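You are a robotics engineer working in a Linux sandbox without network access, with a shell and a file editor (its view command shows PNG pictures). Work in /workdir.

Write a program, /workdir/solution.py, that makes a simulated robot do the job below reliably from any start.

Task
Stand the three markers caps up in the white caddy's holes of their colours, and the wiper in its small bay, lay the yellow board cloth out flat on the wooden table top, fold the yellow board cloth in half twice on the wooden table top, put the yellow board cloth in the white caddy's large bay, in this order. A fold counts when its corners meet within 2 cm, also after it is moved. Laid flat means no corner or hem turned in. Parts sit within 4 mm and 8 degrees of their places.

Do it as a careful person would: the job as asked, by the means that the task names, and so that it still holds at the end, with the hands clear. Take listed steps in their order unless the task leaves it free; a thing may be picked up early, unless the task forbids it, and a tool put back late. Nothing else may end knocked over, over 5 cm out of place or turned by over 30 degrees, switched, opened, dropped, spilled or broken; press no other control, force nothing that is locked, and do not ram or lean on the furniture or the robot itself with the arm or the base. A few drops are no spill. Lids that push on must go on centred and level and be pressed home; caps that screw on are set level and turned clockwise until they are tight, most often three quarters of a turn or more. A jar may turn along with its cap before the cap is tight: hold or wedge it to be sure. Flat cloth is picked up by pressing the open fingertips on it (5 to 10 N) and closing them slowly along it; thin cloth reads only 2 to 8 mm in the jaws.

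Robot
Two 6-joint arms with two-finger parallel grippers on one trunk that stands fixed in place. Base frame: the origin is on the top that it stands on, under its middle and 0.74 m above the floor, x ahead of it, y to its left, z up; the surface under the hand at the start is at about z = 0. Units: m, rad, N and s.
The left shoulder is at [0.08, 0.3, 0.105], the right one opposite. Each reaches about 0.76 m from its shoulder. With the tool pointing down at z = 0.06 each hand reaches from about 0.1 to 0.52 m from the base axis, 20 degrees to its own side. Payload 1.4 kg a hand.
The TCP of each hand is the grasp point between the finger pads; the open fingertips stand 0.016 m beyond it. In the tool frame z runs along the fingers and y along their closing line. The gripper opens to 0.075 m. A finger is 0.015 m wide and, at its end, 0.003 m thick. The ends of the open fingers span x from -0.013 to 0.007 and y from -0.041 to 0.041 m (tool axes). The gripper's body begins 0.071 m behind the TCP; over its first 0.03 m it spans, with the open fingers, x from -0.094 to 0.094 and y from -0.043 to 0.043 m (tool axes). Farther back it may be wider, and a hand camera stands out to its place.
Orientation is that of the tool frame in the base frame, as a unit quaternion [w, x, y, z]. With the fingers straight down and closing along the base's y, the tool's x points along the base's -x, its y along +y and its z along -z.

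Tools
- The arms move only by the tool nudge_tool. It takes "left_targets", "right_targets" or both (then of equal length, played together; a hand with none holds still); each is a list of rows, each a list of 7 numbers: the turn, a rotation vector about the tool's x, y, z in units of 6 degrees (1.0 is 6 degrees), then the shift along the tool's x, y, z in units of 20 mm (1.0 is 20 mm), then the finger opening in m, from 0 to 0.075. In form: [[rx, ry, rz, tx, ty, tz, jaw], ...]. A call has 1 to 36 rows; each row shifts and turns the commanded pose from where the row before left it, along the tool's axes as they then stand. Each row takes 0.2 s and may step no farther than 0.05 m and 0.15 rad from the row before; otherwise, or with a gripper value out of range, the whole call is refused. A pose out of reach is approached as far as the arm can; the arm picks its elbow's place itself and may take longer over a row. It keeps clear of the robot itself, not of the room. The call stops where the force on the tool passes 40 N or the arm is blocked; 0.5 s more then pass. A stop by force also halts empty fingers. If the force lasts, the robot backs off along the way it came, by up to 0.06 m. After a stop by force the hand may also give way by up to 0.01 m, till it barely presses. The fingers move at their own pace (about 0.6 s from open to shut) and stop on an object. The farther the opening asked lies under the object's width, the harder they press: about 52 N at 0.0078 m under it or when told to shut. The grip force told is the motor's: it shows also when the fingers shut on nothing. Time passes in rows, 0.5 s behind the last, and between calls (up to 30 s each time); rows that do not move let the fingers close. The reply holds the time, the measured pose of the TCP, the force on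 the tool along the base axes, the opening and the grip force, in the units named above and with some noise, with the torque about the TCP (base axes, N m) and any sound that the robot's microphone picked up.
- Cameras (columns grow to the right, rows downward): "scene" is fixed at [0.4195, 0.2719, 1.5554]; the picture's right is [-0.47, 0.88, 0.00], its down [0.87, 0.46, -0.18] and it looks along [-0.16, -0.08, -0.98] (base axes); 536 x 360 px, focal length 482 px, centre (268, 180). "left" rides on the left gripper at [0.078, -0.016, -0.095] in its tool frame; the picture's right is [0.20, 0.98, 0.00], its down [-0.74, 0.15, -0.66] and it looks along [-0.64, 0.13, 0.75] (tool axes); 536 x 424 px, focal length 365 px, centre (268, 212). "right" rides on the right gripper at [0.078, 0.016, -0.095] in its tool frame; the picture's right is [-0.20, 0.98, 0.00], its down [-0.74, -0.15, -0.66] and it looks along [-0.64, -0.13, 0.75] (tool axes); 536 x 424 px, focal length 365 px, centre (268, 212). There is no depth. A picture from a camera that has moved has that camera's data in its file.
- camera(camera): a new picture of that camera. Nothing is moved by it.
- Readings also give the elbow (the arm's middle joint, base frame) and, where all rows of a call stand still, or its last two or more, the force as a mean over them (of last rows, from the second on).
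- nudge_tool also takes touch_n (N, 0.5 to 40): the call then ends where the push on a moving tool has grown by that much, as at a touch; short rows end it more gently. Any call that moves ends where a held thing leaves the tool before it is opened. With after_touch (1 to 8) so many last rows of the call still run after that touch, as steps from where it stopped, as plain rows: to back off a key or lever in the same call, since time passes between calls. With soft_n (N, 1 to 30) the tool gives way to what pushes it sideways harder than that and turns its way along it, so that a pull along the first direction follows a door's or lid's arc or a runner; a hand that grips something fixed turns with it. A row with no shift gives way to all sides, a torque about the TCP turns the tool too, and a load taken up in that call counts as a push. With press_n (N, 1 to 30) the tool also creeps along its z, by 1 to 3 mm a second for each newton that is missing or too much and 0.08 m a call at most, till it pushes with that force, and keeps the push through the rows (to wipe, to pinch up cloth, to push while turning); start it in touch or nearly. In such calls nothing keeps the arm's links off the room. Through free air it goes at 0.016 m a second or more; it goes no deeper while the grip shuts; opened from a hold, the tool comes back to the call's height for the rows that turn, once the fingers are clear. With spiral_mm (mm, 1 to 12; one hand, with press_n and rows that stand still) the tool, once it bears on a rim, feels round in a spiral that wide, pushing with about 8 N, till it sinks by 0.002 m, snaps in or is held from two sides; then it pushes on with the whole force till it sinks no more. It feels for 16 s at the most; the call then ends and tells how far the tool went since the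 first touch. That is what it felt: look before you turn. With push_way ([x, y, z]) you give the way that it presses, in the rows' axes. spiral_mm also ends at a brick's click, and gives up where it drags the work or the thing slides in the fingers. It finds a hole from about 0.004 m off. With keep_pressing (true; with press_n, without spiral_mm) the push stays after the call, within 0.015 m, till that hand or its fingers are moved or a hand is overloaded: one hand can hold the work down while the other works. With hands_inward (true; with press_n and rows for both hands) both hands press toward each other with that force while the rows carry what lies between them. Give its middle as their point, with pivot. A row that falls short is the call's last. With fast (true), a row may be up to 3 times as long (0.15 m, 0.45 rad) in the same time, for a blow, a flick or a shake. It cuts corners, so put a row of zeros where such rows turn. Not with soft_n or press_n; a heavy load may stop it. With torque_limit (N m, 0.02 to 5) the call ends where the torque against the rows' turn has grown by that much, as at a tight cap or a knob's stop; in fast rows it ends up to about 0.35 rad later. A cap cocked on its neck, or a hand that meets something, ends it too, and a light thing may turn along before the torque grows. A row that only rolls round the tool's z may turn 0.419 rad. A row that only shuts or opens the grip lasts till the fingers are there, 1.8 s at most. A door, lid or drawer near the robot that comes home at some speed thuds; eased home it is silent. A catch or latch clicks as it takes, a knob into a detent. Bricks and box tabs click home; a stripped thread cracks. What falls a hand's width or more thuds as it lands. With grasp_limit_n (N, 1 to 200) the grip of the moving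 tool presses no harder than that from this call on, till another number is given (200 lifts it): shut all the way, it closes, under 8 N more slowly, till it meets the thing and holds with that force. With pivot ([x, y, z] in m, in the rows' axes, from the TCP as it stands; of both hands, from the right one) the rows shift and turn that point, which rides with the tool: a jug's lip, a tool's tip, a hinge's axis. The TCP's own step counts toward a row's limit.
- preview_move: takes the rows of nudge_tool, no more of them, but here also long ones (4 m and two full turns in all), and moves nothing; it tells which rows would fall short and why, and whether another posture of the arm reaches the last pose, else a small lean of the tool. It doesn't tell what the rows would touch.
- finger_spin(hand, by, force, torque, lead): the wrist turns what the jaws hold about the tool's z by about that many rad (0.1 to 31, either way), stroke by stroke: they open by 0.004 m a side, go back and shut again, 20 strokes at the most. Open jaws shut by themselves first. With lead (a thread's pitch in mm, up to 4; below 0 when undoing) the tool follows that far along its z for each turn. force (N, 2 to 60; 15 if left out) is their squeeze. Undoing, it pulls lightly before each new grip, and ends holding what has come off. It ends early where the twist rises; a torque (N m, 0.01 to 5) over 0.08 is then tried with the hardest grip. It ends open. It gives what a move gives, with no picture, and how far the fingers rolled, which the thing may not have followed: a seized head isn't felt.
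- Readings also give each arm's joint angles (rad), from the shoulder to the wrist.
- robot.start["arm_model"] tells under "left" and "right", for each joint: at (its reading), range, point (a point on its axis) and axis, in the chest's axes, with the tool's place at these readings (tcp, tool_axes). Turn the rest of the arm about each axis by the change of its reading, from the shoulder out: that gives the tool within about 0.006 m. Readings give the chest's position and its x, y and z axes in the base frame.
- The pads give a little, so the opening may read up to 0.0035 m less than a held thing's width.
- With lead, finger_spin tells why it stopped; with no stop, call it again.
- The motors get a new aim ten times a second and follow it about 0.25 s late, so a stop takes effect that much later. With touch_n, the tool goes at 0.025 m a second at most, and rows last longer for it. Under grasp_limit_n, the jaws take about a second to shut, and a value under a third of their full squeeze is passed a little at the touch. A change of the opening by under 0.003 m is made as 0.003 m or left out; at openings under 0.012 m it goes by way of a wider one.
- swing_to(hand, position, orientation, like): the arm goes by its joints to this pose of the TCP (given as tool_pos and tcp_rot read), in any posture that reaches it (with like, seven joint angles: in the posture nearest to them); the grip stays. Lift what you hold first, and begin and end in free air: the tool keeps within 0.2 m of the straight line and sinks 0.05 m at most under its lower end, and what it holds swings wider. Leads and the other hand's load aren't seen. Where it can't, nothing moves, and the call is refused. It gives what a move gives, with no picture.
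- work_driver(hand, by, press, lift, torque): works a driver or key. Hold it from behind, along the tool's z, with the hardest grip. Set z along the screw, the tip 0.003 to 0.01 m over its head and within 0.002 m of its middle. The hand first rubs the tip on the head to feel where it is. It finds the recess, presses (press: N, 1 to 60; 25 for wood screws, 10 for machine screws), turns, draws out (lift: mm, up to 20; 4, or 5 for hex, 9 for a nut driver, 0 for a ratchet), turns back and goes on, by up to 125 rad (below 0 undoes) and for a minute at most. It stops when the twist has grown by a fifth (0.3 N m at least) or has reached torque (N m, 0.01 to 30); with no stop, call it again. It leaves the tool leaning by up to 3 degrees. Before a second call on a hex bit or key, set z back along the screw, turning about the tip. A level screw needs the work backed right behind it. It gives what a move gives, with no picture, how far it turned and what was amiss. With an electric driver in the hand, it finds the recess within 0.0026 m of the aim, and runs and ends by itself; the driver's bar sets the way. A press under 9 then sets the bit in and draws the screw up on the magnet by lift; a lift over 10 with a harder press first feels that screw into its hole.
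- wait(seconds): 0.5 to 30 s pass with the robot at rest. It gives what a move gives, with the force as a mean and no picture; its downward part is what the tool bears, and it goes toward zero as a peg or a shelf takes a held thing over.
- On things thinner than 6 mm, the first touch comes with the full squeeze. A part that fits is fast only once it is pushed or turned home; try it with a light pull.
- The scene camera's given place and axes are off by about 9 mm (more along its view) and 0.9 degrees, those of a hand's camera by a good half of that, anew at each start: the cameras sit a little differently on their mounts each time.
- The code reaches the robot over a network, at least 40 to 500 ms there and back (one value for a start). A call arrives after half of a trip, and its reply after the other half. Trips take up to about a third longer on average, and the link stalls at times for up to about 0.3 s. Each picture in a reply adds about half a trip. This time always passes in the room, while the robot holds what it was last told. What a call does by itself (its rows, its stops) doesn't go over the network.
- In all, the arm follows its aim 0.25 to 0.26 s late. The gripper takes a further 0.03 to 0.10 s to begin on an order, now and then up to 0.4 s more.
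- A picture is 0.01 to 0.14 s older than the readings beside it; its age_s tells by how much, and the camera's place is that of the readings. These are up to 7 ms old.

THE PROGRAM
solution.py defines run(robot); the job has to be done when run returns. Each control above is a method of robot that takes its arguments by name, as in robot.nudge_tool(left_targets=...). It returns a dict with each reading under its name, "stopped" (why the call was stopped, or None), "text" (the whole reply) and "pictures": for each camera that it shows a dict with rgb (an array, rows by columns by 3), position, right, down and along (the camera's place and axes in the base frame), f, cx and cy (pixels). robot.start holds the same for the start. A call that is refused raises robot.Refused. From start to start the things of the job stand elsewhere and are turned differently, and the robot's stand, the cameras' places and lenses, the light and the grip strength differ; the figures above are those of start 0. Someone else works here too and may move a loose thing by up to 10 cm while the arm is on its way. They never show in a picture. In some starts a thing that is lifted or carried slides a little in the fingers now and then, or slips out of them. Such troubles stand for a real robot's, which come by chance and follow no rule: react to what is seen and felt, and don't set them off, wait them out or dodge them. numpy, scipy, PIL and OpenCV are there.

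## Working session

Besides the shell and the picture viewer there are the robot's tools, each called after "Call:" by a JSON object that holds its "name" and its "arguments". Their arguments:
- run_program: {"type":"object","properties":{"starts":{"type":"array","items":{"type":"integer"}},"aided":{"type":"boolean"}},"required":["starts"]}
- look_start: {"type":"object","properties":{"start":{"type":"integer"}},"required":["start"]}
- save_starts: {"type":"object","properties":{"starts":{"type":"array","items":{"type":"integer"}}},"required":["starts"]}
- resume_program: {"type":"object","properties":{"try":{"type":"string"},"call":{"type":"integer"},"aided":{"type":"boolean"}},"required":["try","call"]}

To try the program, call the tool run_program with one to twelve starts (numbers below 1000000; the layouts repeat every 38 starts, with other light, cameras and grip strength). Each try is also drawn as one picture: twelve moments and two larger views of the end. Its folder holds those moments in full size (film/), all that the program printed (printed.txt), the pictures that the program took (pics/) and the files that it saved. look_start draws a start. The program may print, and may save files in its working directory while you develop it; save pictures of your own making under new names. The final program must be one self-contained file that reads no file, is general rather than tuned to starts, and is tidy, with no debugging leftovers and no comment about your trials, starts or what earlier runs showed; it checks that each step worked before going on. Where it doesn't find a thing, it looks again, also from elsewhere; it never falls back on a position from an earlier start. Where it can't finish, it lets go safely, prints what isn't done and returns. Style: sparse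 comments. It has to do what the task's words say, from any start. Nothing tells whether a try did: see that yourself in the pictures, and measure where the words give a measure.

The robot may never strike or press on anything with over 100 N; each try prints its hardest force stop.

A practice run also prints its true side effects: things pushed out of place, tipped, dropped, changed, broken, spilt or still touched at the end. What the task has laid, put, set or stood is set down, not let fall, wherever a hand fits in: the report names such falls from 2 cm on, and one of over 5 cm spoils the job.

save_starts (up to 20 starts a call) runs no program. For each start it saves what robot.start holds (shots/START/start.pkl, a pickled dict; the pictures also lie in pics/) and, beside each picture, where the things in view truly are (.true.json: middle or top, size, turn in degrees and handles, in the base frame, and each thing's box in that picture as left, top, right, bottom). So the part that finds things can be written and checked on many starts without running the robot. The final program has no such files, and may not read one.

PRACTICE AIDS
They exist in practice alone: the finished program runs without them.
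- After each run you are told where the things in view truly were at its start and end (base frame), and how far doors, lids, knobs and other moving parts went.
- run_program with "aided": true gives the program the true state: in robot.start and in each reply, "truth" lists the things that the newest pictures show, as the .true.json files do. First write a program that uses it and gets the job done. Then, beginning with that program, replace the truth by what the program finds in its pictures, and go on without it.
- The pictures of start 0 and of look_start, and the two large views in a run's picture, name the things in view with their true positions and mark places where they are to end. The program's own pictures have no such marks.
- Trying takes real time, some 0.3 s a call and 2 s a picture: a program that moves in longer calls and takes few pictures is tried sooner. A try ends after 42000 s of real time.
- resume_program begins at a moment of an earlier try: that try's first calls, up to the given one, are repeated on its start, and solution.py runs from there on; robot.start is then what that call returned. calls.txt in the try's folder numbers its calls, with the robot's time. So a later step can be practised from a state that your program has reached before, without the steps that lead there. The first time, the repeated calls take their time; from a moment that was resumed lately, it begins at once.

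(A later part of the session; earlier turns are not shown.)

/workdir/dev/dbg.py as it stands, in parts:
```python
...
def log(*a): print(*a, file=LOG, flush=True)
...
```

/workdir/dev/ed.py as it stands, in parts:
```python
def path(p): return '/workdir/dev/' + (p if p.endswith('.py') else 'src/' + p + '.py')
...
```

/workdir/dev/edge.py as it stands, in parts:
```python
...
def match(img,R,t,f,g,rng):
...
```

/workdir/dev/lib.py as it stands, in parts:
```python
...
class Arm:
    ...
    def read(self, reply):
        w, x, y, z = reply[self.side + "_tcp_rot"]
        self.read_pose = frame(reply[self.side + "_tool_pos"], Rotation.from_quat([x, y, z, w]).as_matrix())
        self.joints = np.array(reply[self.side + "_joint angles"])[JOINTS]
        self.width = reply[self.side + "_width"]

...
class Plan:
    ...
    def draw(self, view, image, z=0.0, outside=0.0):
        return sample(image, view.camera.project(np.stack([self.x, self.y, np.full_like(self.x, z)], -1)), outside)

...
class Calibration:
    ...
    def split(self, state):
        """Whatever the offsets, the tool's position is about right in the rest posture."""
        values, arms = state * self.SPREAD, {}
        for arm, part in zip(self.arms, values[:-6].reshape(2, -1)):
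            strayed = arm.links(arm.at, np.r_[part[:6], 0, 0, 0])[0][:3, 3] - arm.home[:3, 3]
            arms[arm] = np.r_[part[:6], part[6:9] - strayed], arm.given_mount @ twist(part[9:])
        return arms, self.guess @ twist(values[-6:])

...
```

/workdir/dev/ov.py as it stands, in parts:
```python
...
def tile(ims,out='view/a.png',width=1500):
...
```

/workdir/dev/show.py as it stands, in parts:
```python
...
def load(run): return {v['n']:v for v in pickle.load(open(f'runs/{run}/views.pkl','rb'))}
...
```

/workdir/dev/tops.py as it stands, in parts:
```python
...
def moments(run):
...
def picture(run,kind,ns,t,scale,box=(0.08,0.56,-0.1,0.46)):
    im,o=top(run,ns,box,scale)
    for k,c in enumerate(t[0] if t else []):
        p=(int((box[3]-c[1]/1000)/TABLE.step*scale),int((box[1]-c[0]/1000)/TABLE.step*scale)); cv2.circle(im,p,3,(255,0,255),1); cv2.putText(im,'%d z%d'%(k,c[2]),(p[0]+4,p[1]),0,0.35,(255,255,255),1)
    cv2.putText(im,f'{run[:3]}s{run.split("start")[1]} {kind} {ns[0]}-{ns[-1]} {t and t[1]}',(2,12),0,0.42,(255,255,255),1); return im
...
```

```bash
cd /workdir; awk '/^== unfurl call 125/,/^== set_down call 147/' runs/052_start21/log.txt | grep -v camera | cut -c1-200;  awk '/^== unfurl call 158/,/^== set_down call 180/' runs/052_start22/log.txt | grep -v camera | cut -c1-200
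```

```text
== unfurl call 125 02:35:26
126 t253.8 r7 [ 260.7 -282.5  140.9] w75.0 g0 f1 roll-0.2   
127 t257.1 l12 [307.  410.2  46.1] w42.0 g0 f1 roll3.5   
  sight [314, 401, 0] [-6, 2, 0]
129 t259.4 l4 [300.3 412.6  16.9] w41.7 g0 f4 roll4.0   
130 t260.7 l2 [300.3 412.6  16.8] w41.7 g0 f6 roll4.0 {'press_n': 7, 'push_way': [-1.0471944013949419e-17, -0.06975647374400079, 0.9975640502588304]}  
131 t262.2 l1 [295.5 413.8  17.4] w1.7 g54 f8 roll5.4 {'press_n': 7, 'push_way': [-1.0471944013949419e-17, -0.06975647374400079, 0.9975640502588304]}  
132 t263.6 l3 [296.1 414.5  40.3] w1.7 g53 f-2 roll5.2   
  TRUTH closed [[[190, 349, 1], [83, 466, 2], [155, 477, 29], [302, 392, 15]], 0.3, 0.053]
134 t269.5 l20 [321.4 133.  563.2] w1.7 g54 f-3 roll0.1   
  TRUTH high [[[305, 172, 285], [383, 103, 223], [325, 133, 374], [302, 108, 546]], 0.15, 0.585]
136 t273.1 r11 [220.6  76.  209.1] w75.0 g0 f-2 roll0.1   
  crossing [341, 107, 220] 18
138 t275.8 r6 [345.  -10.5 218.5] w75.0 g0 f1 roll0.2   
  crossing [368, 95, 236] 14
140 t278.5 r6 [258.1  48.6 236.9] w75.0 g0 f1 roll-0.3   
  crossing [362, 83, 234] 13
142 t281.1 r6 [363.9 -38.5 235. ] w75.0 g0 f-3 roll-0.1   
  crossing [366, 86, 238] 17
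144 t283.8 r6 [254.2  39.8 239.5] w75.0 g0 f1 roll0.2   
  crossing [365, 84, 238] 16
146 t286.4 r6 [366.1 -38.  239.2] w75.0 g0 f0 roll-0.3   
  crossing [364, 83, 239] 17
  !! catch the hanging corner was not caught
== set_down call 147 02:38:25
== unfurl call 158 02:36:07
159 t289.2 r7 [ 260.1 -279.2  141.7] w75.0 g0 f2 roll-0.5   
160 t292.1 l10 [306.  428.4  46.5] w42.0 g0 f1 roll-3.9   
  sight [314, 437, 0] [-5, 1, 0]
162 t294.3 l4 [301.9 427.4  17.7] w42.0 g0 f6 roll-3.8   
163 t295.5 l2 [301.9 427.4  17.7] w42.0 g0 f8 roll-3.7 {'press_n': 7, 'push_way': [9.793621895263084e-18, 0.06975647374399647, 0.9975640502588308]}  
164 t297.3 l1 [297.  425.6  18.2] w1.7 g53 f7 roll-4.9 {'press_n': 7, 'push_way': [9.793621895263084e-18, 0.06975647374399647, 0.9975640502588308]}  
165 t298.7 l3 [297.7 426.1  38.7] w1.7 g53 f-1 roll-4.6   
  TRUTH closed [[[190, 347, 1], [83, 466, 2], [149, 481, 26], [297, 422, 1]], 0.3, 0.052]
167 t304.1 l19 [321.9 135.5 563.3] w1.7 g53 f0 roll0.8   
  TRUTH high [[[282, 110, 293], [367, 112, 199], [291, 95, 344], [351, 130, 562]], 0.11, 0.583]
169 t307.6 r11 [225.1  76.4 208.4] w75.0 g0 f-2 roll-0.4   
  crossing [341, 109, 197] 19
171 t310.2 r6 [345.7  -7.6 197.1] w75.0 g0 f-1 roll-0.2   
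  crossing [380, 100, 206] 7
173 t312.7 r6 [268.1  51.7 205.3] w75.0 g0 f2 roll-0.2   
  crossing [383, 109, 206] 8
175 t315.3 r6 [385.2  -9.7 208.6] w75.0 g0 f1 roll0.2   
  crossing [384, 111, 205] 6
177 t317.9 r6 [275.9  61.8 203.7] w75.0 g0 f0 roll-0.2   
  crossing [384, 109, 205] 6
179 t320.5 r6 [383.8 -10.6 204.3] w75.0 g0 f-2 roll-0.5   
  crossing [375, 102, 209] 11
  !! catch the hanging corner was not caught
== set_down call 180 02:38:59
```

```bash
cd /workdir; cat > dev/t40.py <<'EOF'
import sys; sys.path.insert(0,'dev'); from tops import *
run='052_start21'
ms=moments(run); k,ns,t=ms[0]; print(ns,t)
V=load(run)
ims=[picture(run,k,ns,t,4,box=(0.04,0.36,0.3,0.58))]+[draw(V[n],1.2) for n in ns[-2:]]
tile(ims,width=1900)
EOF
python3 dev/t40.py
```

```text
[117, 118, 121, 123, 125] [[[189, 353, 1], [83, 466, 2], [147, 486, 19], [291, 414, 1]], 0.29, 0.054]
```

View /workdir/view/a.png

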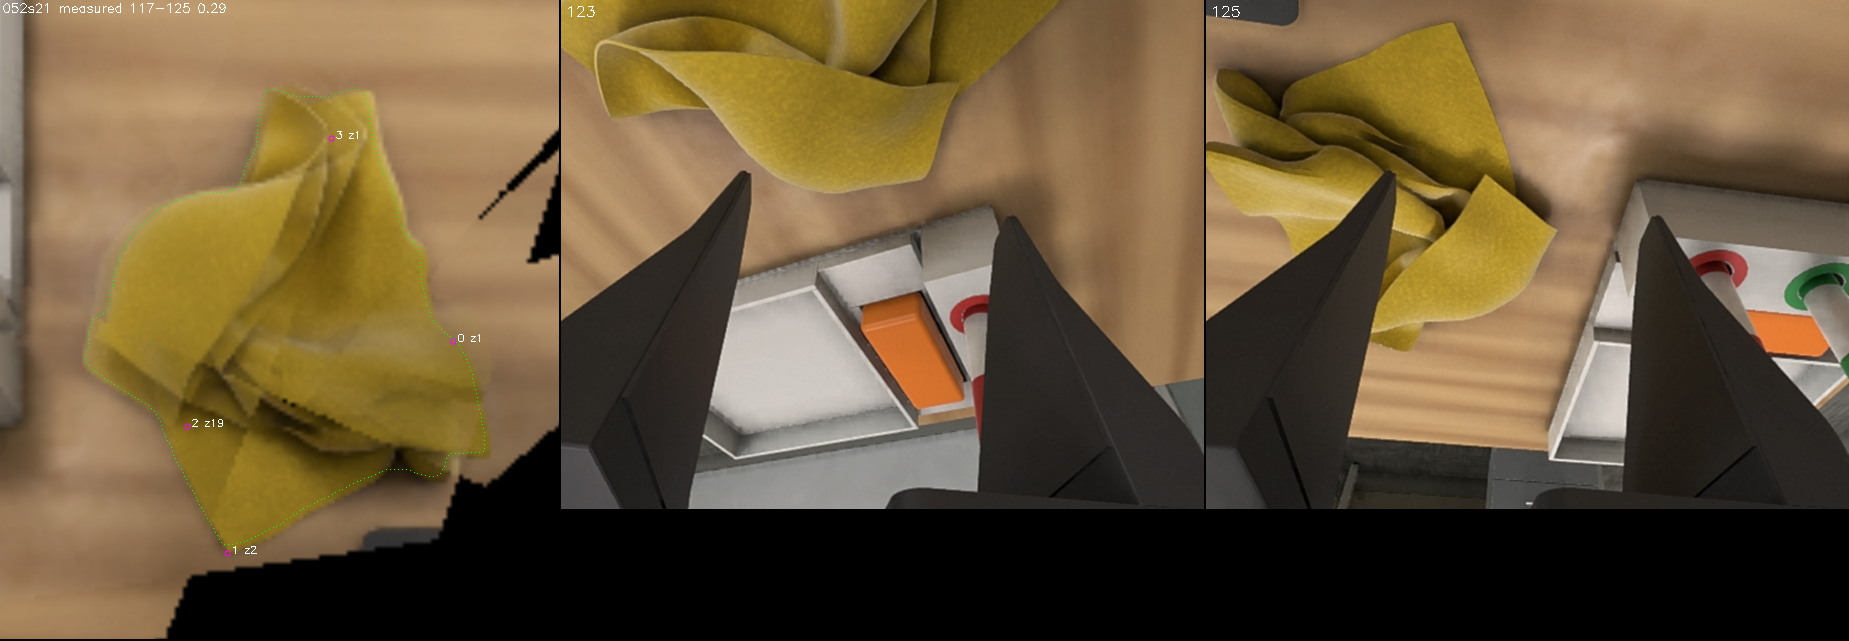

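```bash
cd /workdir; cat > dev/t41.py <<'EOF'
import re,glob,sys
rows=[]
for d in sorted(glob.glob('runs/052_start*')):
    L=open(d+'/log.txt').read().splitlines(); V=None; k=0
    for i,l in enumerate(L):
        if l.startswith('VARIANT'): V=eval(l[8:]); k=0
        elif l.startswith('==') and 'take_hem' not in l: V=None
        elif V and 'TRUTH closed' in l:
            j=i-1
            while ' camera ' in L[j]: j-=1
            ws=re.findall(r'([lr])3 \[([^\]]*)\] w(-?[\d.]+)',L[j]); n=L[j].split()[0]
            # roll & force in pressing row
            jj=j-1
            while 'press_n' in L[jj-1]: jj-=1
            pr=dict((a,(f,r,z)) for a,z,f,r in re.findall(r'([lr])2 \[[^\]]* ([-\d.]+) *\] w[\d.]+ g\d+ f(-?\d+) roll(-?[\d.]+)',L[jj]))
            for a,p,w in ws:
                q=0 if a=='l' else 1
                rows.append((V['depth'][q],V['tilt'][q],V['press'],V['rows'],V['inset'],V['side'],a,k,float(w),d[-2:],n,pr.get(a)))
            k+=1
for r in sorted(rows):
    if r[7]==0: print(*r)
print('retries',[ (r[0],r[1],r[8]) for r in sorted(rows) if r[7]>0])
EOF
python3 dev/t41.py
```

```text
0.012 0 4 1 0.018 2 l 0 0.0 22 372 ('4', '0.0', '17.3')
0.012 0 4 1 0.018 2 r 0 0.0 22 313 ('4', '-0.3', '15.')
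0.012 0 4 1 0.045 2 l 0 0.0 25 283 ('5', '0.3', '18.3')
0.012 0 7 1 0.045 0 l 0 1.9 31 460 ('9', '-0.1', '19.4')
0.012 0 7 4 0.045 2 l 0 0.0 29 409 ('6', '-0.0', '16.5')
0.012 4 4 1 0.03 0 r 0 2.2 22 352 ('6', '-4.1', '17.')
0.012 4 4 4 0.018 0 l 0 1.9 30 317 ('7', '4.6', '18.')
0.012 4 4 4 0.018 2 r 0 0.0 28 257 ('5', '3.4', '15.3')
0.012 4 4 4 0.045 0 r 0 0.0 28 315 ('6', '-4.2', '19.')
0.012 4 7 1 0.018 2 r 0 0.0 25 345 ('6', '3.9', '15.9')
0.012 4 7 4 0.03 0 r 0 1.7 28 288 ('7', '-3.9', '17.8')
0.012 8 4 1 0.03 0 l 0 1.7 22 352 ('7', '8.0', '19.3')
0.012 8 4 4 0.018 0 l 0 0.0 31 423 ('7', '8.2', '20.4')
0.012 8 4 4 0.018 0 r 0 1.9 30 317 ('6', '-8.2', '19.4')
0.012 8 7 1 0.018 0 r 0 1.7 22 417 ('7', '-8.0', '16.4')
0.012 8 7 4 0.018 0 r 0 1.6 32 376 ('7', '-8.0', '18.7')
0.016 0 4 1 0.018 2 l 0 0.0 22 313 ('6', '0.2', '17.4')
0.016 0 4 1 0.018 2 r 0 0.0 22 372 ('4', '-0.5', '14.6')
0.016 0 4 1 0.045 0 l 0 1.8 32 350 ('7', '0.2', '20.7')
0.016 0 4 1 0.045 2 r 0 0.0 25 283 ('4', '-0.3', '17.')
0.016 0 7 4 0.018 2 l 0 0.0 24 492 ('5', '0.3', '15.2')
0.016 4 4 4 0.018 0 r 0 2.6 25 322 ('6', '-4.5', '18.5')
0.016 4 4 4 0.018 2 l 0 1.5 32 326 ('5', '-4.1', '17.5')
0.016 4 7 1 0.018 2 l 0 0.0 28 218 ('6', '-3.8', '16.9')
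0.016 4 7 4 0.018 0 r 0 1.5 30 291 ('6', '-3.8', '18.4')
0.016 4 7 4 0.018 2 r 0 0.0 32 452 ('6', '4.1', '16.1')
0.016 8 7 1 0.045 0 l 0 0.6 29 450 ('10', '7.5', '20.8')
0.02 0 4 1 0.045 2 l 0 0.0 26 212 ('5', '-0.1', '17.4')
0.02 0 7 1 0.045 0 l 0 1.9 30 269 ('10', '-0.1', '18.5')
0.02 0 7 4 0.018 2 l 0 0.0 32 452 ('8', '-0.1', '17.5')
0.02 0 7 4 0.03 0 r 0 2.2 25 390 ('7', '-0.4', '18.3')
0.02 4 4 4 0.018 2 l 0 2.1 32 286 ('4', '-3.8', '17.2')
0.02 4 7 1 0.018 0 l 0 1.7 22 417 ('7', '4.0', '18.6')
0.02 4 7 1 0.018 2 r 0 1.7 28 218 ('5', '4.0', '15.7')
0.02 4 7 4 0.018 0 l 0 0.7 32 376 ('11', '3.8', '21.7')
0.02 4 7 4 0.018 2 r 0 1.9 24 492 ('5', '4.3', '15.5')
0.02 8 4 4 0.018 0 r 0 7.4 31 423 ('5', '-8.1', '19.2')
0.02 8 4 4 0.018 2 l 0 1.7 28 257 ('3', '-7.4', '18.1')
0.024 0 4 1 0.018 2 l 0 0.0 30 237 ('7', '-0.2', '17.7')
0.024 0 4 1 0.045 0 r 0 2.0 32 350 ('6', '-0.2', '17.5')
0.024 0 4 4 0.018 2 r 0 0.4 32 326 ('2', '-0.7', '16.7')
0.024 0 7 1 0.018 2 l 0 0.0 30 198 ('8', '-0.1', '17.4')
0.024 0 7 1 0.045 0 r 0 0.0 29 450 ('6', '-0.1', '18.1')
0.024 0 7 1 0.045 0 r 0 2.8 31 460 ('9', '-0.1', '18.9')
0.024 0 7 4 0.018 0 l 0 2.2 30 291 ('9', '0.1', '18.2')
0.024 4 4 1 0.018 2 r 0 0.7 30 237 ('4', '3.9', '15.5')
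0.024 4 4 1 0.045 0 l 0 2.5 22 437 ('7', '4.1', '19.7')
0.024 4 4 1 0.045 0 r 0 2.0 22 437 ('5', '-4.1', '16.4')
0.024 4 4 1 0.045 2 r 0 1.5 26 212 ('4', '3.8', '15.')
0.024 4 4 4 0.018 0 l 0 2.7 25 322 ('7', '3.7', '20.4')
0.024 4 7 1 0.018 2 l 0 1.8 25 345 ('5', '-4.4', '18.1')
0.024 4 7 1 0.018 2 r 0 1.9 30 198 ('5', '4.2', '15.5')
0.024 4 7 1 0.045 0 l 0 1.7 28 352 ('10', '4.1', '20.4')
0.024 4 7 1 0.045 0 r 0 2.0 28 352 ('7', '-3.9', '17.9')
0.024 4 7 4 0.03 0 l 0 0.8 25 390 ('9', '4.0', '21.5')
0.024 8 4 4 0.018 2 r 0 1.6 32 286 ('4', '8.2', '17.6')
0.024 8 4 4 0.045 0 l 0 2.0 28 315 ('8', '7.7', '21.2')
0.024 8 7 1 0.045 0 r 0 1.5 30 269 ('7', '-8.0', '19.7')
0.024 8 7 4 0.03 0 l 0 1.7 28 288 ('9', '7.9', '21.4')
0.024 8 7 4 0.045 2 r 0 0.0 29 409 ('5', '7.2', '17.1')
retries [(0.012, 0, 0.0), (0.012, 0, 0.0), (0.012, 0, 0.0), (0.012, 0, 0.0), (0.012, 0, 0.0), (0.012, 0, 0.0), (0.012, 0, 0.0), (0.012, 0, 0.0), (0.012, 4, 0.0), (0.012, 4, 0.0), (0.012, 4, 0.0), (0.012, 4, 1.4), (0.012, 8, 0.0), (0.012, 8, 0.0), (0.016, 0, 1.7), (0.016, 0, 0.0), (0.016, 0, 0.0), (0.016, 0, 0.0), (0.016, 0, 0.0), (0.016, 0, 0.0), (0.016, 0, 0.0), (0.016, 4, 0.0), (0.016, 4, 1.7), (0.016, 4, 0.6), (0.016, 4, 1.6), (0.016, 8, 0.9), (0.02, 0, 2.2), (0.02, 0, 0.2), (0.02, 0, 0.0), (0.024, 0, 1.5), (0.024, 0, 0.0), (0.024, 0, 1.5), (0.024, 0, 1.7), (0.024, 8, 0.6), (0.024, 8, 1.7)]
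```

```bash
cd /workdir; for s in 28 30; do echo S$s; awk '/^== fold_once/{p=1} p' runs/052_start$s/log.txt | grep -v "camera" | grep -E "TRUTH|==|quad|met|sight|!!" | cut -c1-190; done
```

```text
S28
== fold_once call 308 03:02:35
== take_hem call 308 03:02:35
  sight [183, 228, 0] [3, 0, 0]
  sight [199, 36, 0] [-2, 0, 0]
  TRUTH closed [[[473, 297, 1], [494, 6, 7], [202, -16, 1], [186, 258, 24]], 0.99, 0.033]
  sight [196, 35, 0] [3, 0, 0]
  TRUTH closed [[[473, 297, 1], [494, 6, 7], [202, -14, 1], [186, 258, 25]], 0.99, 0.034]
  sight [199, 36, 0] [1, 0, 0]
  TRUTH closed [[[473, 297, 1], [493, 5, 7], [201, -11, 1], [186, 258, 26]], 0.99, 0.034]
  !! take_hem the fingers closed on nothing
== set_down call 331 03:05:38
  TRUTH measured [[[473, 297, 1], [493, 5, 7], [201, -11, 1], [180, 269, 1]], 1.0, 0.008]
  quad 0.99 [[179, 276], [201, -3], [489, 12], [468, 301]] [280, 289, 290, 290] dents [3, 6, 6, 8] [0 1 1 0]
== fold_once call 345 03:06:21
== take_hem call 345 03:06:21
  sight [182, 231, 0] [3, 0, 0]
  sight [197, 42, 0] [-1, 0, 0]
  TRUTH closed [[[464, 293, 1], [466, 2, 7], [213, 2, 42], [193, 256, 48]], 0.91, 0.048]
  met [[468, 301, 0], [489, 12, 0]]
  TRUTH measured [[[466, 293, 1], [469, 1, 6], [502, 13, 1], [481, 272, 5]], 0.53, 0.02]
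  quad 0.50 [[333, 298], [344, 6], [490, 21], [459, 300]] [292, 146, 281, 126] dents [7, 11, 21, 2] [1 3 0 5]
== fold_again call 365 03:08:44
  sight [391, 299, 0] [0, -1, 0]
  TRUTH closed [[[449, 304, 1], [469, 12, 6], [501, 24, 1], [469, 301, 3]], 0.5, 0.032]
  met [[490, 21, 0]]
  TRUTH measured [[[474, 41, 31], [469, 12, 5], [501, 18, 1], [507, 22, 0]], 0.28, 0.032]
  quad 0.26 [[336, 155], [335, 13], [497, 39], [480, 165]] [142, 164, 127, 144] dents [4, 14, 5, 2] [4 9 1 3]
== stow call 387 03:11:47
  sight [408, 160, 0] [0, -1, 0]
  TRUTH closed [[[485, 35, 13], [470, 14, 5], [502, 22, 1], [508, 26, 0]], 0.26, 0.037]
  TRUTH measured [[[431, 618, 18], [411, 592, 10], [445, 602, 6], [451, 608, 6]], 0.29, 0.025]
  quad 0.30 [[283, 751], [281, 604], [451, 620], [441, 756]] [147, 171, 137, 158] dents [2, 14, 4, 14] [2 5 1 2]
S30
== fold_once call 310 03:02:58
== take_hem call 310 03:02:58
  sight [178, 245, 0] [-2, 0, 0]
  sight [183, -4, 0] [-3, 0, 0]
  TRUTH closed [[[458, -32, 3], [184, -16, 36], [174, 267, 21], [451, 253, 8]], 0.95, 0.036]
  met [[449, 261, 0], [474, -19, 0]]
  TRUTH measured [[[463, -33, 1], [484, -22, 3], [464, 264, 19], [450, 253, 8]], 0.5, 0.019]
  quad 0.48 [[330, 263], [333, -31], [477, -17], [475, 265]] [294, 146, 282, 144] dents [3, 10, 9, 3] [0 5 5 0]
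== fold_again call 330 03:04:38
  sight [407, 264, 0] [0, 0, 0]
  TRUTH closed [[[468, -17, 1], [488, -6, 2], [451, 274, 30], [438, 251, 18]], 0.48, 0.034]
  !! fold_again only one layer was caught
== set_down call 338 03:06:09
  TRUTH measured [[[468, -16, 1], [488, -5, 2], [462, 282, 2], [442, 264, 8]], 0.5, 0.015]
  quad 0.47 [[327, 271], [333, -17], [481, -3], [458, 277]] [289, 149, 282, 132] dents [5, 10, 7, 3] [1 4 0 2]
== fold_again call 346 03:06:35
  sight [390, 274, 0] [0, 0, 0]
  TRUTH closed [[[465, 2, 1], [484, 17, 4], [436, 289, 34], [432, 265, 20]], 0.46, 0.042]
  met [[484, 17, 0]]
  TRUTH measured [[[465, 1, 1], [485, 16, 4], [488, 6, 14], [454, 44, 19]], 0.26, 0.024]
  quad 0.25 [[326, 133], [331, 1], [488, 13], [474, 154]] [132, 157, 141, 149] dents [2, 12, 7, 5] [5 2 0 2]
== stow call 364 03:09:28
  sight [400, 143, 0] [0, -1, 0]
  TRUTH closed [[[466, 3, 1], [485, 19, 3], [487, 12, 14], [453, 52, 19]], 0.24, 0.039]
  TRUTH measured [[[425, 594, 6], [443, 608, 8], [444, 605, 16], [415, 646, 24]], 0.26, 0.031]
  quad 0.28 [[289, 745], [295, 597], [452, 613], [435, 764]] [149, 158, 152, 148] dents [2, 14, 5, 9] [5 3 0 1]
```

```bash
cd /workdir; python3 dev/tops.py 2.2 052_start28:340-420:m 052_start30:300-420:m
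```

```text
(no output)
```

View /workdir/view/a.png

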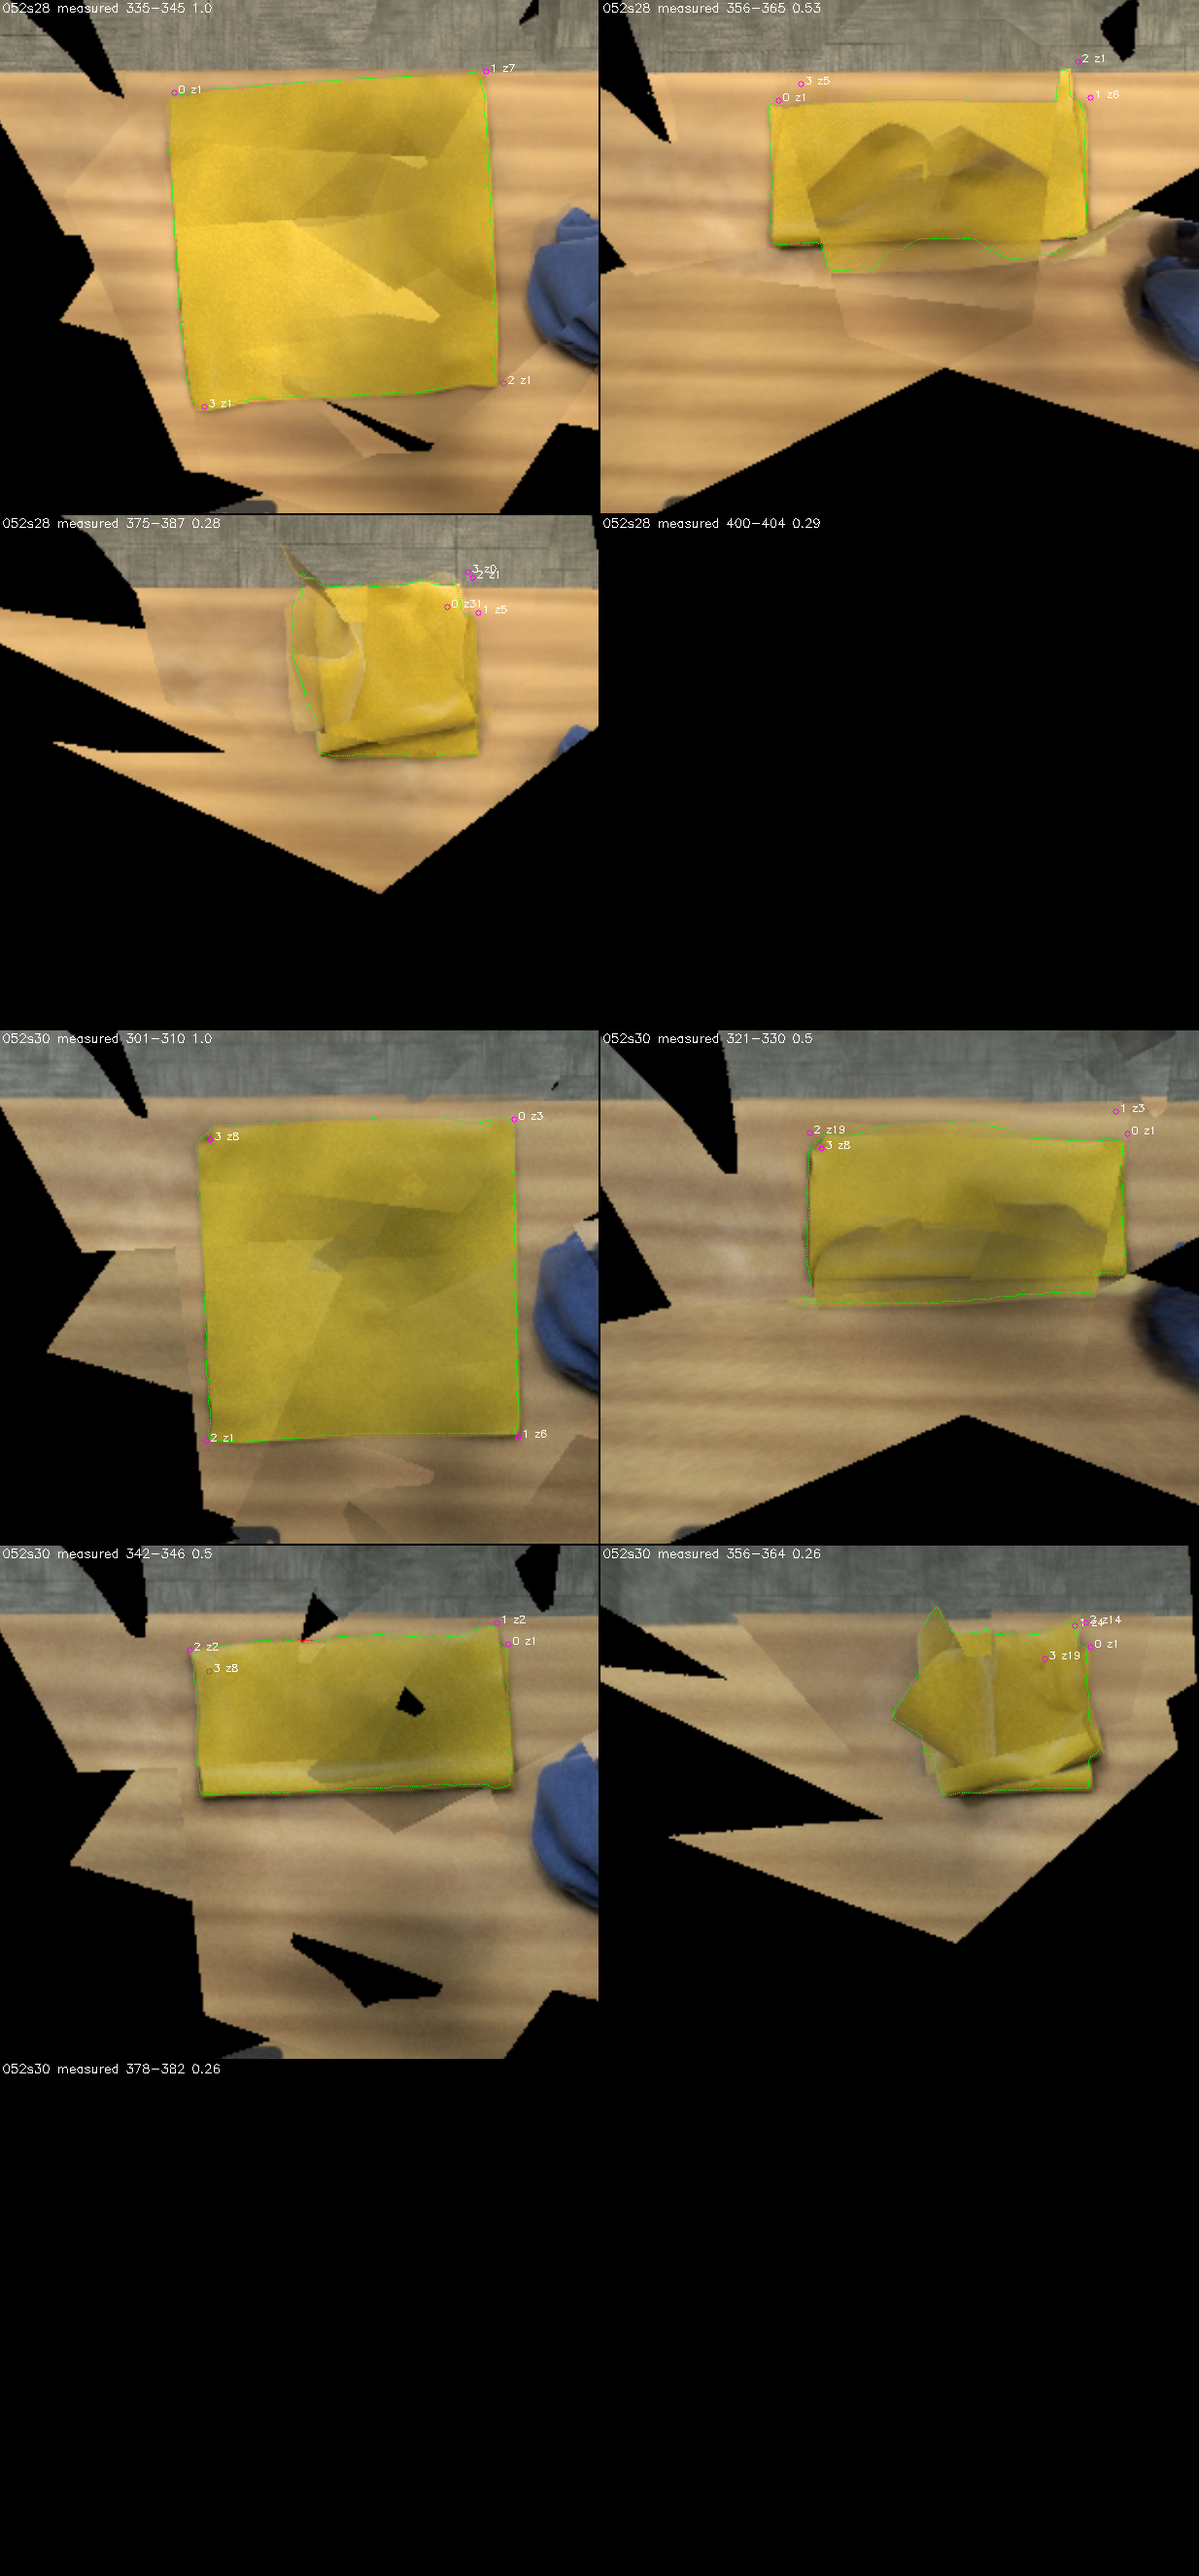

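```bash
cd /workdir; cat > dev/t42.py <<'EOF'
import re,glob,sys,numpy as np
for d in sorted(glob.glob('runs/052_start*')):
    L=open(d+'/log.txt').read().splitlines(); cur=None; pos={}; W={}
    for i,l in enumerate(L):
        for a,p,w in re.findall(r' ([lr])\d+ \[([^\]]*)\] w(-?[\d.]+)',l): pos[a]=np.array(p.split(),float); W[a]=float(w)
        if l.startswith('== unfurl'): cur=[d[-2:]+'@'+l.split()[3]]; 
        if cur is None: continue
        m=re.match(r'\s*TRUTH (\w+) (.*)',l)
        if m:
            t=eval(m[2]); 
            if not t: continue
            C=np.array(t[0])
            def near(a): dd=np.linalg.norm(C-pos[a],axis=1); return '%s:c%d/%d w%.1f'%(a,dd.argmin(),dd.min(),W[a])
            if m[1]=='caught': cur.append('caught '+near('l')+' '+near('r')+' z'+str(sorted(C[:,2].tolist())))
            if m[1]=='tip': cur.append('| tip %.2f '%t[1]); 
            if m[1]=='closed' and any('tip' in c for c in cur): cur.append('closed '+near('l')+' 2nd %d'%np.sort(np.linalg.norm(C-pos['l'],axis=1))[1])
            if m[1]=='measured':
                if len(cur)>1: print(*cur,'->',t[1])
                cur=None
        elif '!!' in l: cur.append('!'+l.split('!!')[1].strip()[:26])
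EOF
python3 dev/t42.py | grep caught\ l
```

```text
21@182 caught l:c1/71 w2.2 r:c3/41 w31.9 z[311, 372, 448, 549] !carry stopped in row 3 (le -> 0.26
21@213 caught l:c3/21 w1.7 r:c1/43 w32.2 z[235, 300, 361, 545] | tip 0.42  closed l:c0/110 w1.7 2nd 123 -> 0.54
21@344 caught l:c2/110 w1.7 r:c0/33 w32.5 z[300, 350, 411, 468] !carry the cloth slipped ou -> 0.17
22@189 caught l:c2/7 w2.0 r:c0/10 w1.7 z[232, 336, 385, 563] | tip 0.45  closed l:c3/29 w1.7 2nd 41 -> 0.47
22@241 caught l:c2/81 w2.2 r:c0/8 w2.0 z[288, 359, 386, 506] | tip 0.42  closed l:c1/26 w2.2 2nd 33 -> 0.85
23@164 caught l:c3/24 w1.8 r:c1/16 w15.9 z[218, 297, 397, 564] !carry stopped in row 3 (ri -> 0.3
24@212 caught l:c0/55 w3.4 r:c2/40 w8.3 z[348, 405, 466, 511] | tip 0.29  closed l:c3/26 w1.6 2nd 124 -> 0.59
24@267 caught l:c1/91 w2.7 r:c2/38 w32.2 z[318, 344, 482, 484] !carry the arm fell short -> 0.28
24@306 caught l:c0/10 w1.9 r:c2/42 w31.8 z[249, 298, 432, 571] !carry stopped in row 3 (ri -> 0.31
24@371 caught l:c3/78 w2.1 r:c2/29 w1.3 z[385, 400, 402, 487] | tip 0.28  closed l:c3/24 w1.1 2nd 48 !carry the cloth slipped ou !carry the arm fell short -> 0.21
24@430 caught l:c3/13 w1.8 r:c1/18 w1.6 z[208, 310, 333, 574] | tip 0.40  closed l:c2/32 w1.9 2nd 47 -> 0.81
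25@209 caught l:c1/75 w2.2 r:c3/16 w1.4 z[290, 321, 414, 492] | tip 0.58  closed l:c2/29 w1.8 2nd 167 -> 0.84
25@408 caught l:c3/38 w2.2 r:c2/63 w8.2 z[293, 299, 538, 540] !carry the cloth slipped ou -> 0.39
25@439 caught l:c1/93 w1.8 r:c0/33 w20.6 z[255, 268, 446, 469] !carry stopped in row 3 (ri -> 0.27
26@124 caught l:c3/43 w1.9 r:c1/32 w25.2 z[203, 297, 361, 570] !carry stopped in row 3 (ri -> 0.32
26@158 caught l:c0/91 w1.9 r:c2/15 w1.9 z[264, 307, 417, 486] | tip 0.55  closed l:c3/28 w1.9 2nd 111 -> 0.84
26@263 caught l:c2/93 w2.2 r:c1/23 w3.0 z[327, 356, 468, 508] | tip 0.31  closed l:c0/39 w1.9 2nd 96 -> 0.3
26@348 caught l:c1/93 w3.0 r:c3/28 w16.6 z[296, 321, 410, 497] !carry stopped in row 3 (ri -> 0.29
26@411 caught l:c3/57 w3.0 r:c0/28 w2.2 z[300, 301, 467, 532] | tip 0.32  closed l:c2/46 w1.9 2nd 48 -> 0.52
27@111 caught l:c3/52 w1.5 r:c1/16 w2.2 z[194, 271, 355, 539] !carry the cloth slipped ou !measure an arm was stopped -> 0.29
27@229 caught l:c3/103 w2.0 r:c1/35 w1.3 z[341, 377, 391, 472] | tip 0.46  closed l:c2/34 w0.8 2nd 90 !carry the cloth slipped ou !carry the arm fell short -> 0.35
27@277 caught l:c2/10 w1.5 r:c0/18 w9.0 z[166, 286, 303, 553] !carry the arm fell short -> 0.37
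28@163 caught l:c3/54 w1.7 r:c1/13 w1.7 z[199, 292, 352, 566] | tip 0.69  closed l:c0/33 w1.7 2nd 126 -> 0.81
29@348 caught l:c1/70 w2.9 r:c2/17 w1.7 z[329, 330, 439, 531] | tip 0.65  closed l:c3/23 w1.7 2nd 253 -> 0.93
30@139 caught l:c3/45 w1.5 r:c1/22 w1.5 z[199, 277, 346, 545] | tip 0.36  closed l:c2/34 w1.9 2nd 106 -> 0.81
31@292 caught l:c3/39 w2.5 r:c1/24 w31.3 z[228, 297, 412, 573] | tip 0.37  closed l:c0/31 w0.6 2nd 146 closed l:c0/28 w1.5 2nd 149 -> 0.42
31@355 caught l:c3/30 w2.2 r:c1/41 w1.5 z[234, 330, 346, 588] | tip 0.49  closed l:c0/31 w1.9 2nd 67 -> 0.71
32@227 caught l:c3/57 w1.5 r:c1/15 w2.1 z[199, 269, 379, 533] | tip 0.71  closed l:c0/35 w1.6 2nd 154 -> 0.82
32@391 caught l:c0/76 w1.8 r:c2/15 w1.8 z[231, 278, 405, 488] | tip 0.59  closed l:c3/26 w1.6 2nd 51 -> 0.97
```

```bash
cd /workdir; cat > dev/t43.py <<'EOF'
import sys; sys.path.insert(0,'dev'); from show import *
ims=[]
for a in sys.argv[1:]:
    r,ns=a.split(':'); run=r if '_' in r else '052_start'+r; V=load(run)
    for n in ns.split(','):
        v=V[int(n)]; im=draw(v,1.5,[]); im=im[60:460,150:650].copy(); cv2.putText(im,f"s{r} {n} {v['side']} w{v['reply'][v['side']+'_width']*1000:.1f}",(4,16),0,0.5,(255,255,255),1); ims.append(im)
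tile(ims,width=2000)
EOF
python3 dev/t43.py 28:353,354,373 30:318,319,337,353 32:377,378 25:391,392,323
```

```text
Traceback (most recent call last):
  File "/workdir/dev/t43.py", line 6, in <module>
    v=V[int(n)]; im=draw(v,1.5,[]); im=im[60:460,150:650].copy(); cv2.putText(im,f"s{r} {n} {v['side']} w{v['reply'][v['side']+'_width']*1000:.1f}",(4,16),0,0.5,(255,255,255),1); ims.append(im)
      ~^^^^^^^^
KeyError: 337
```

View /workdir/view/a.png

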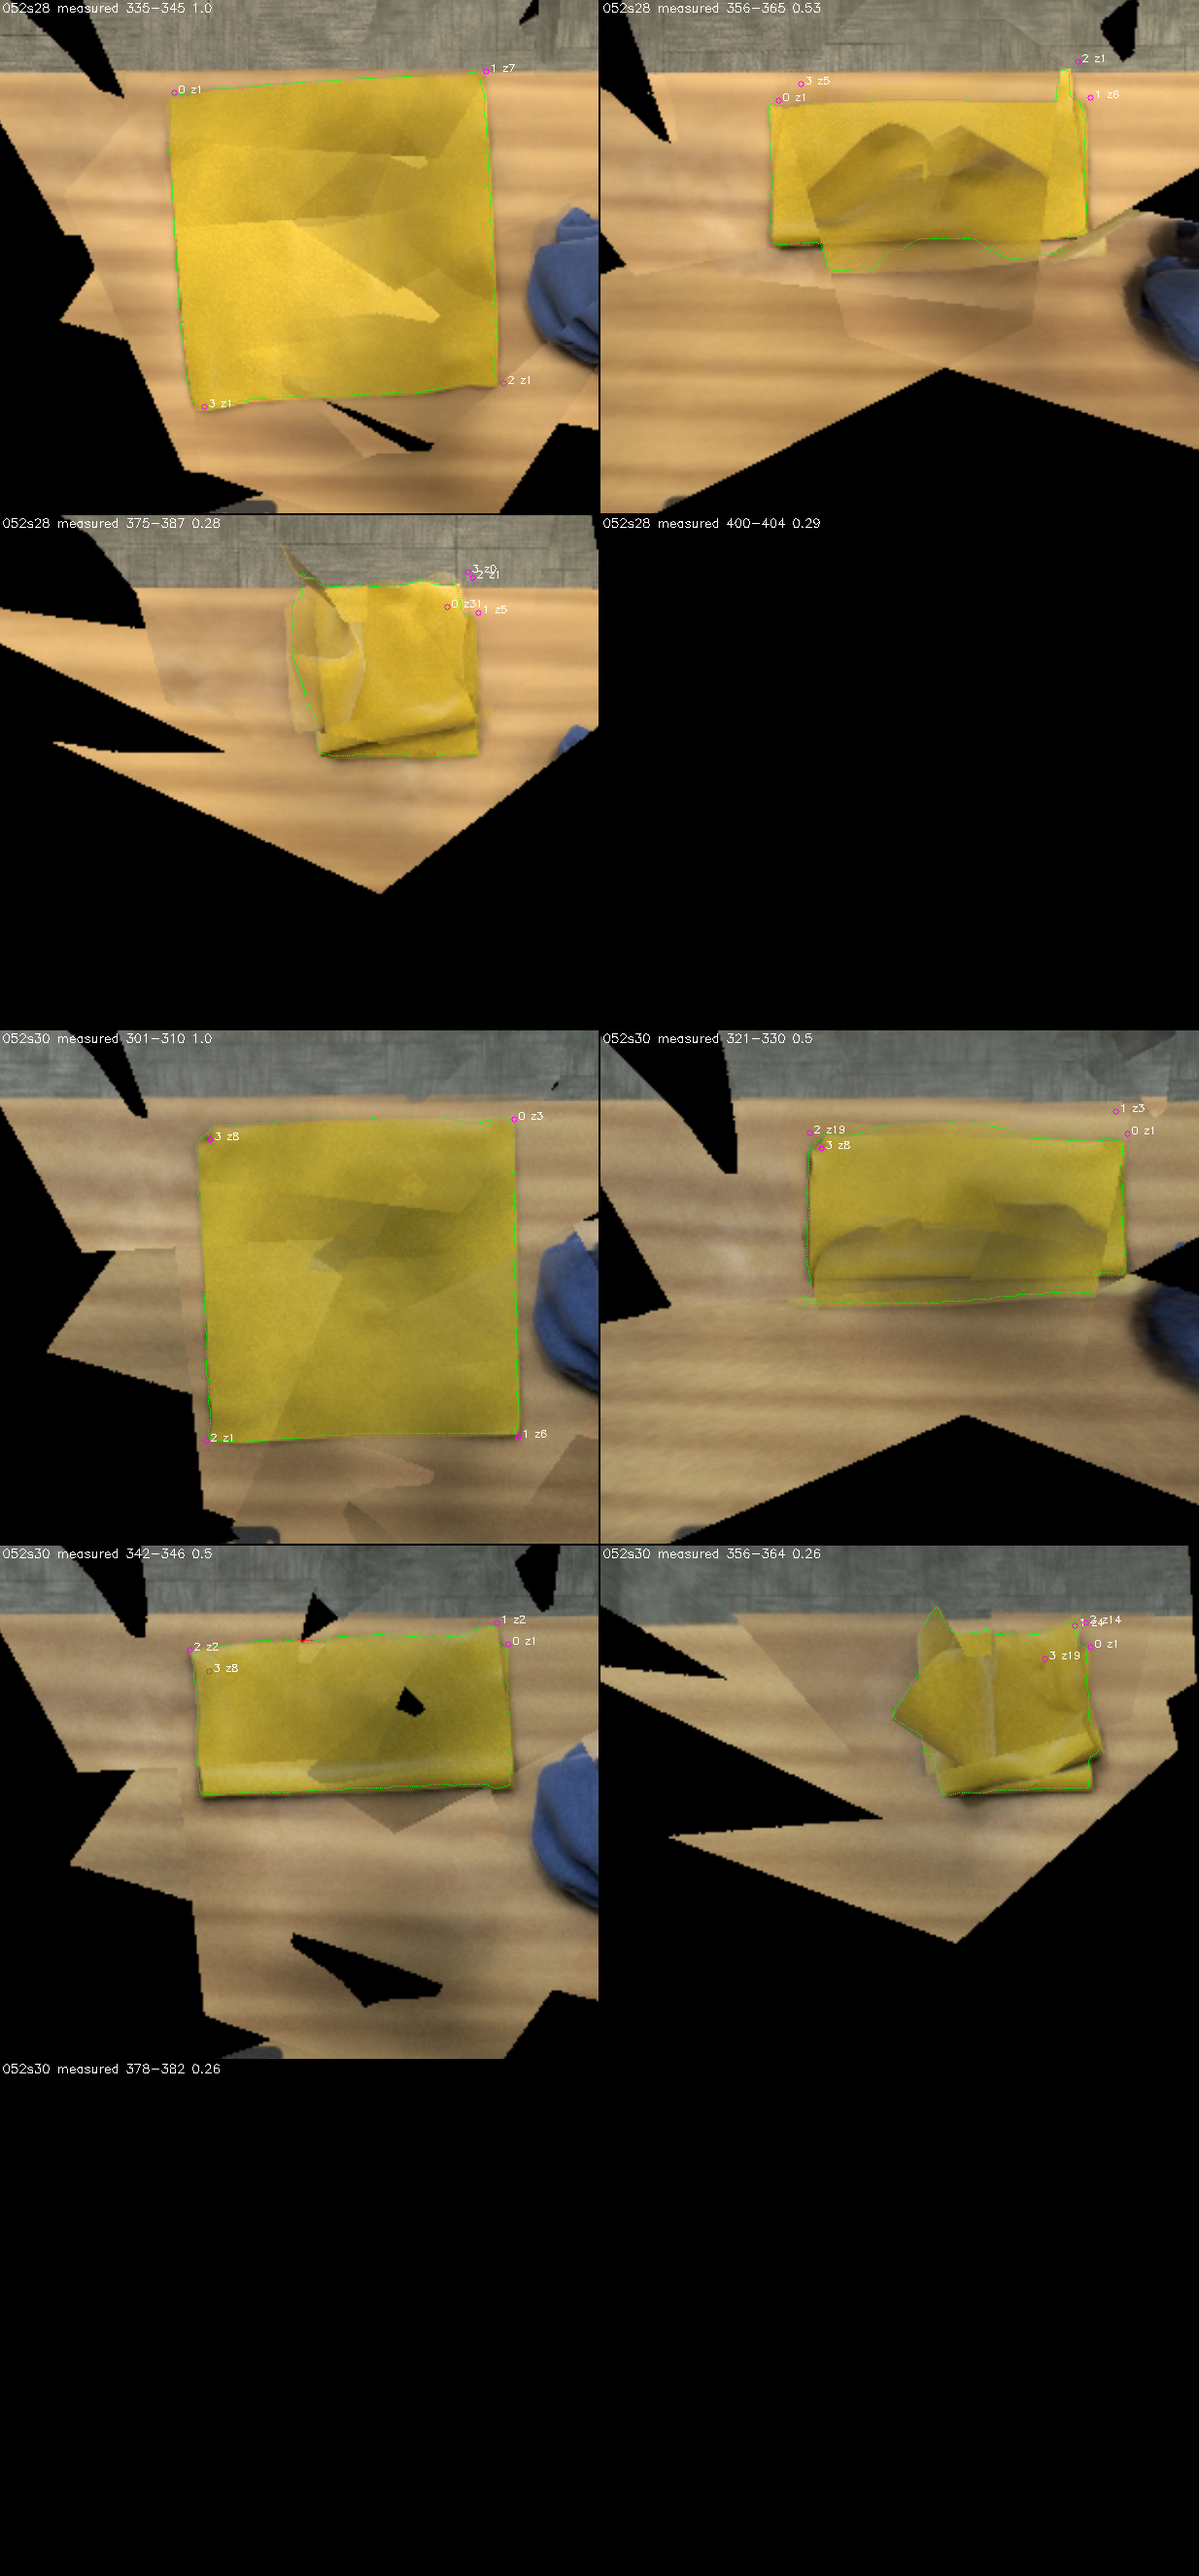

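```bash
cd /workdir; sed -i 's/v=V\[int(n)\];/n=min((k for k in V if V[k]["side"]),key=lambda k:abs(k-int(n))); v=V[n];/' dev/t43.py; python3 dev/t43.py 28:353,354,373 30:318,319,337,353 32:377,378 25:391,392,323 && echo ok
```

```text
ok
```

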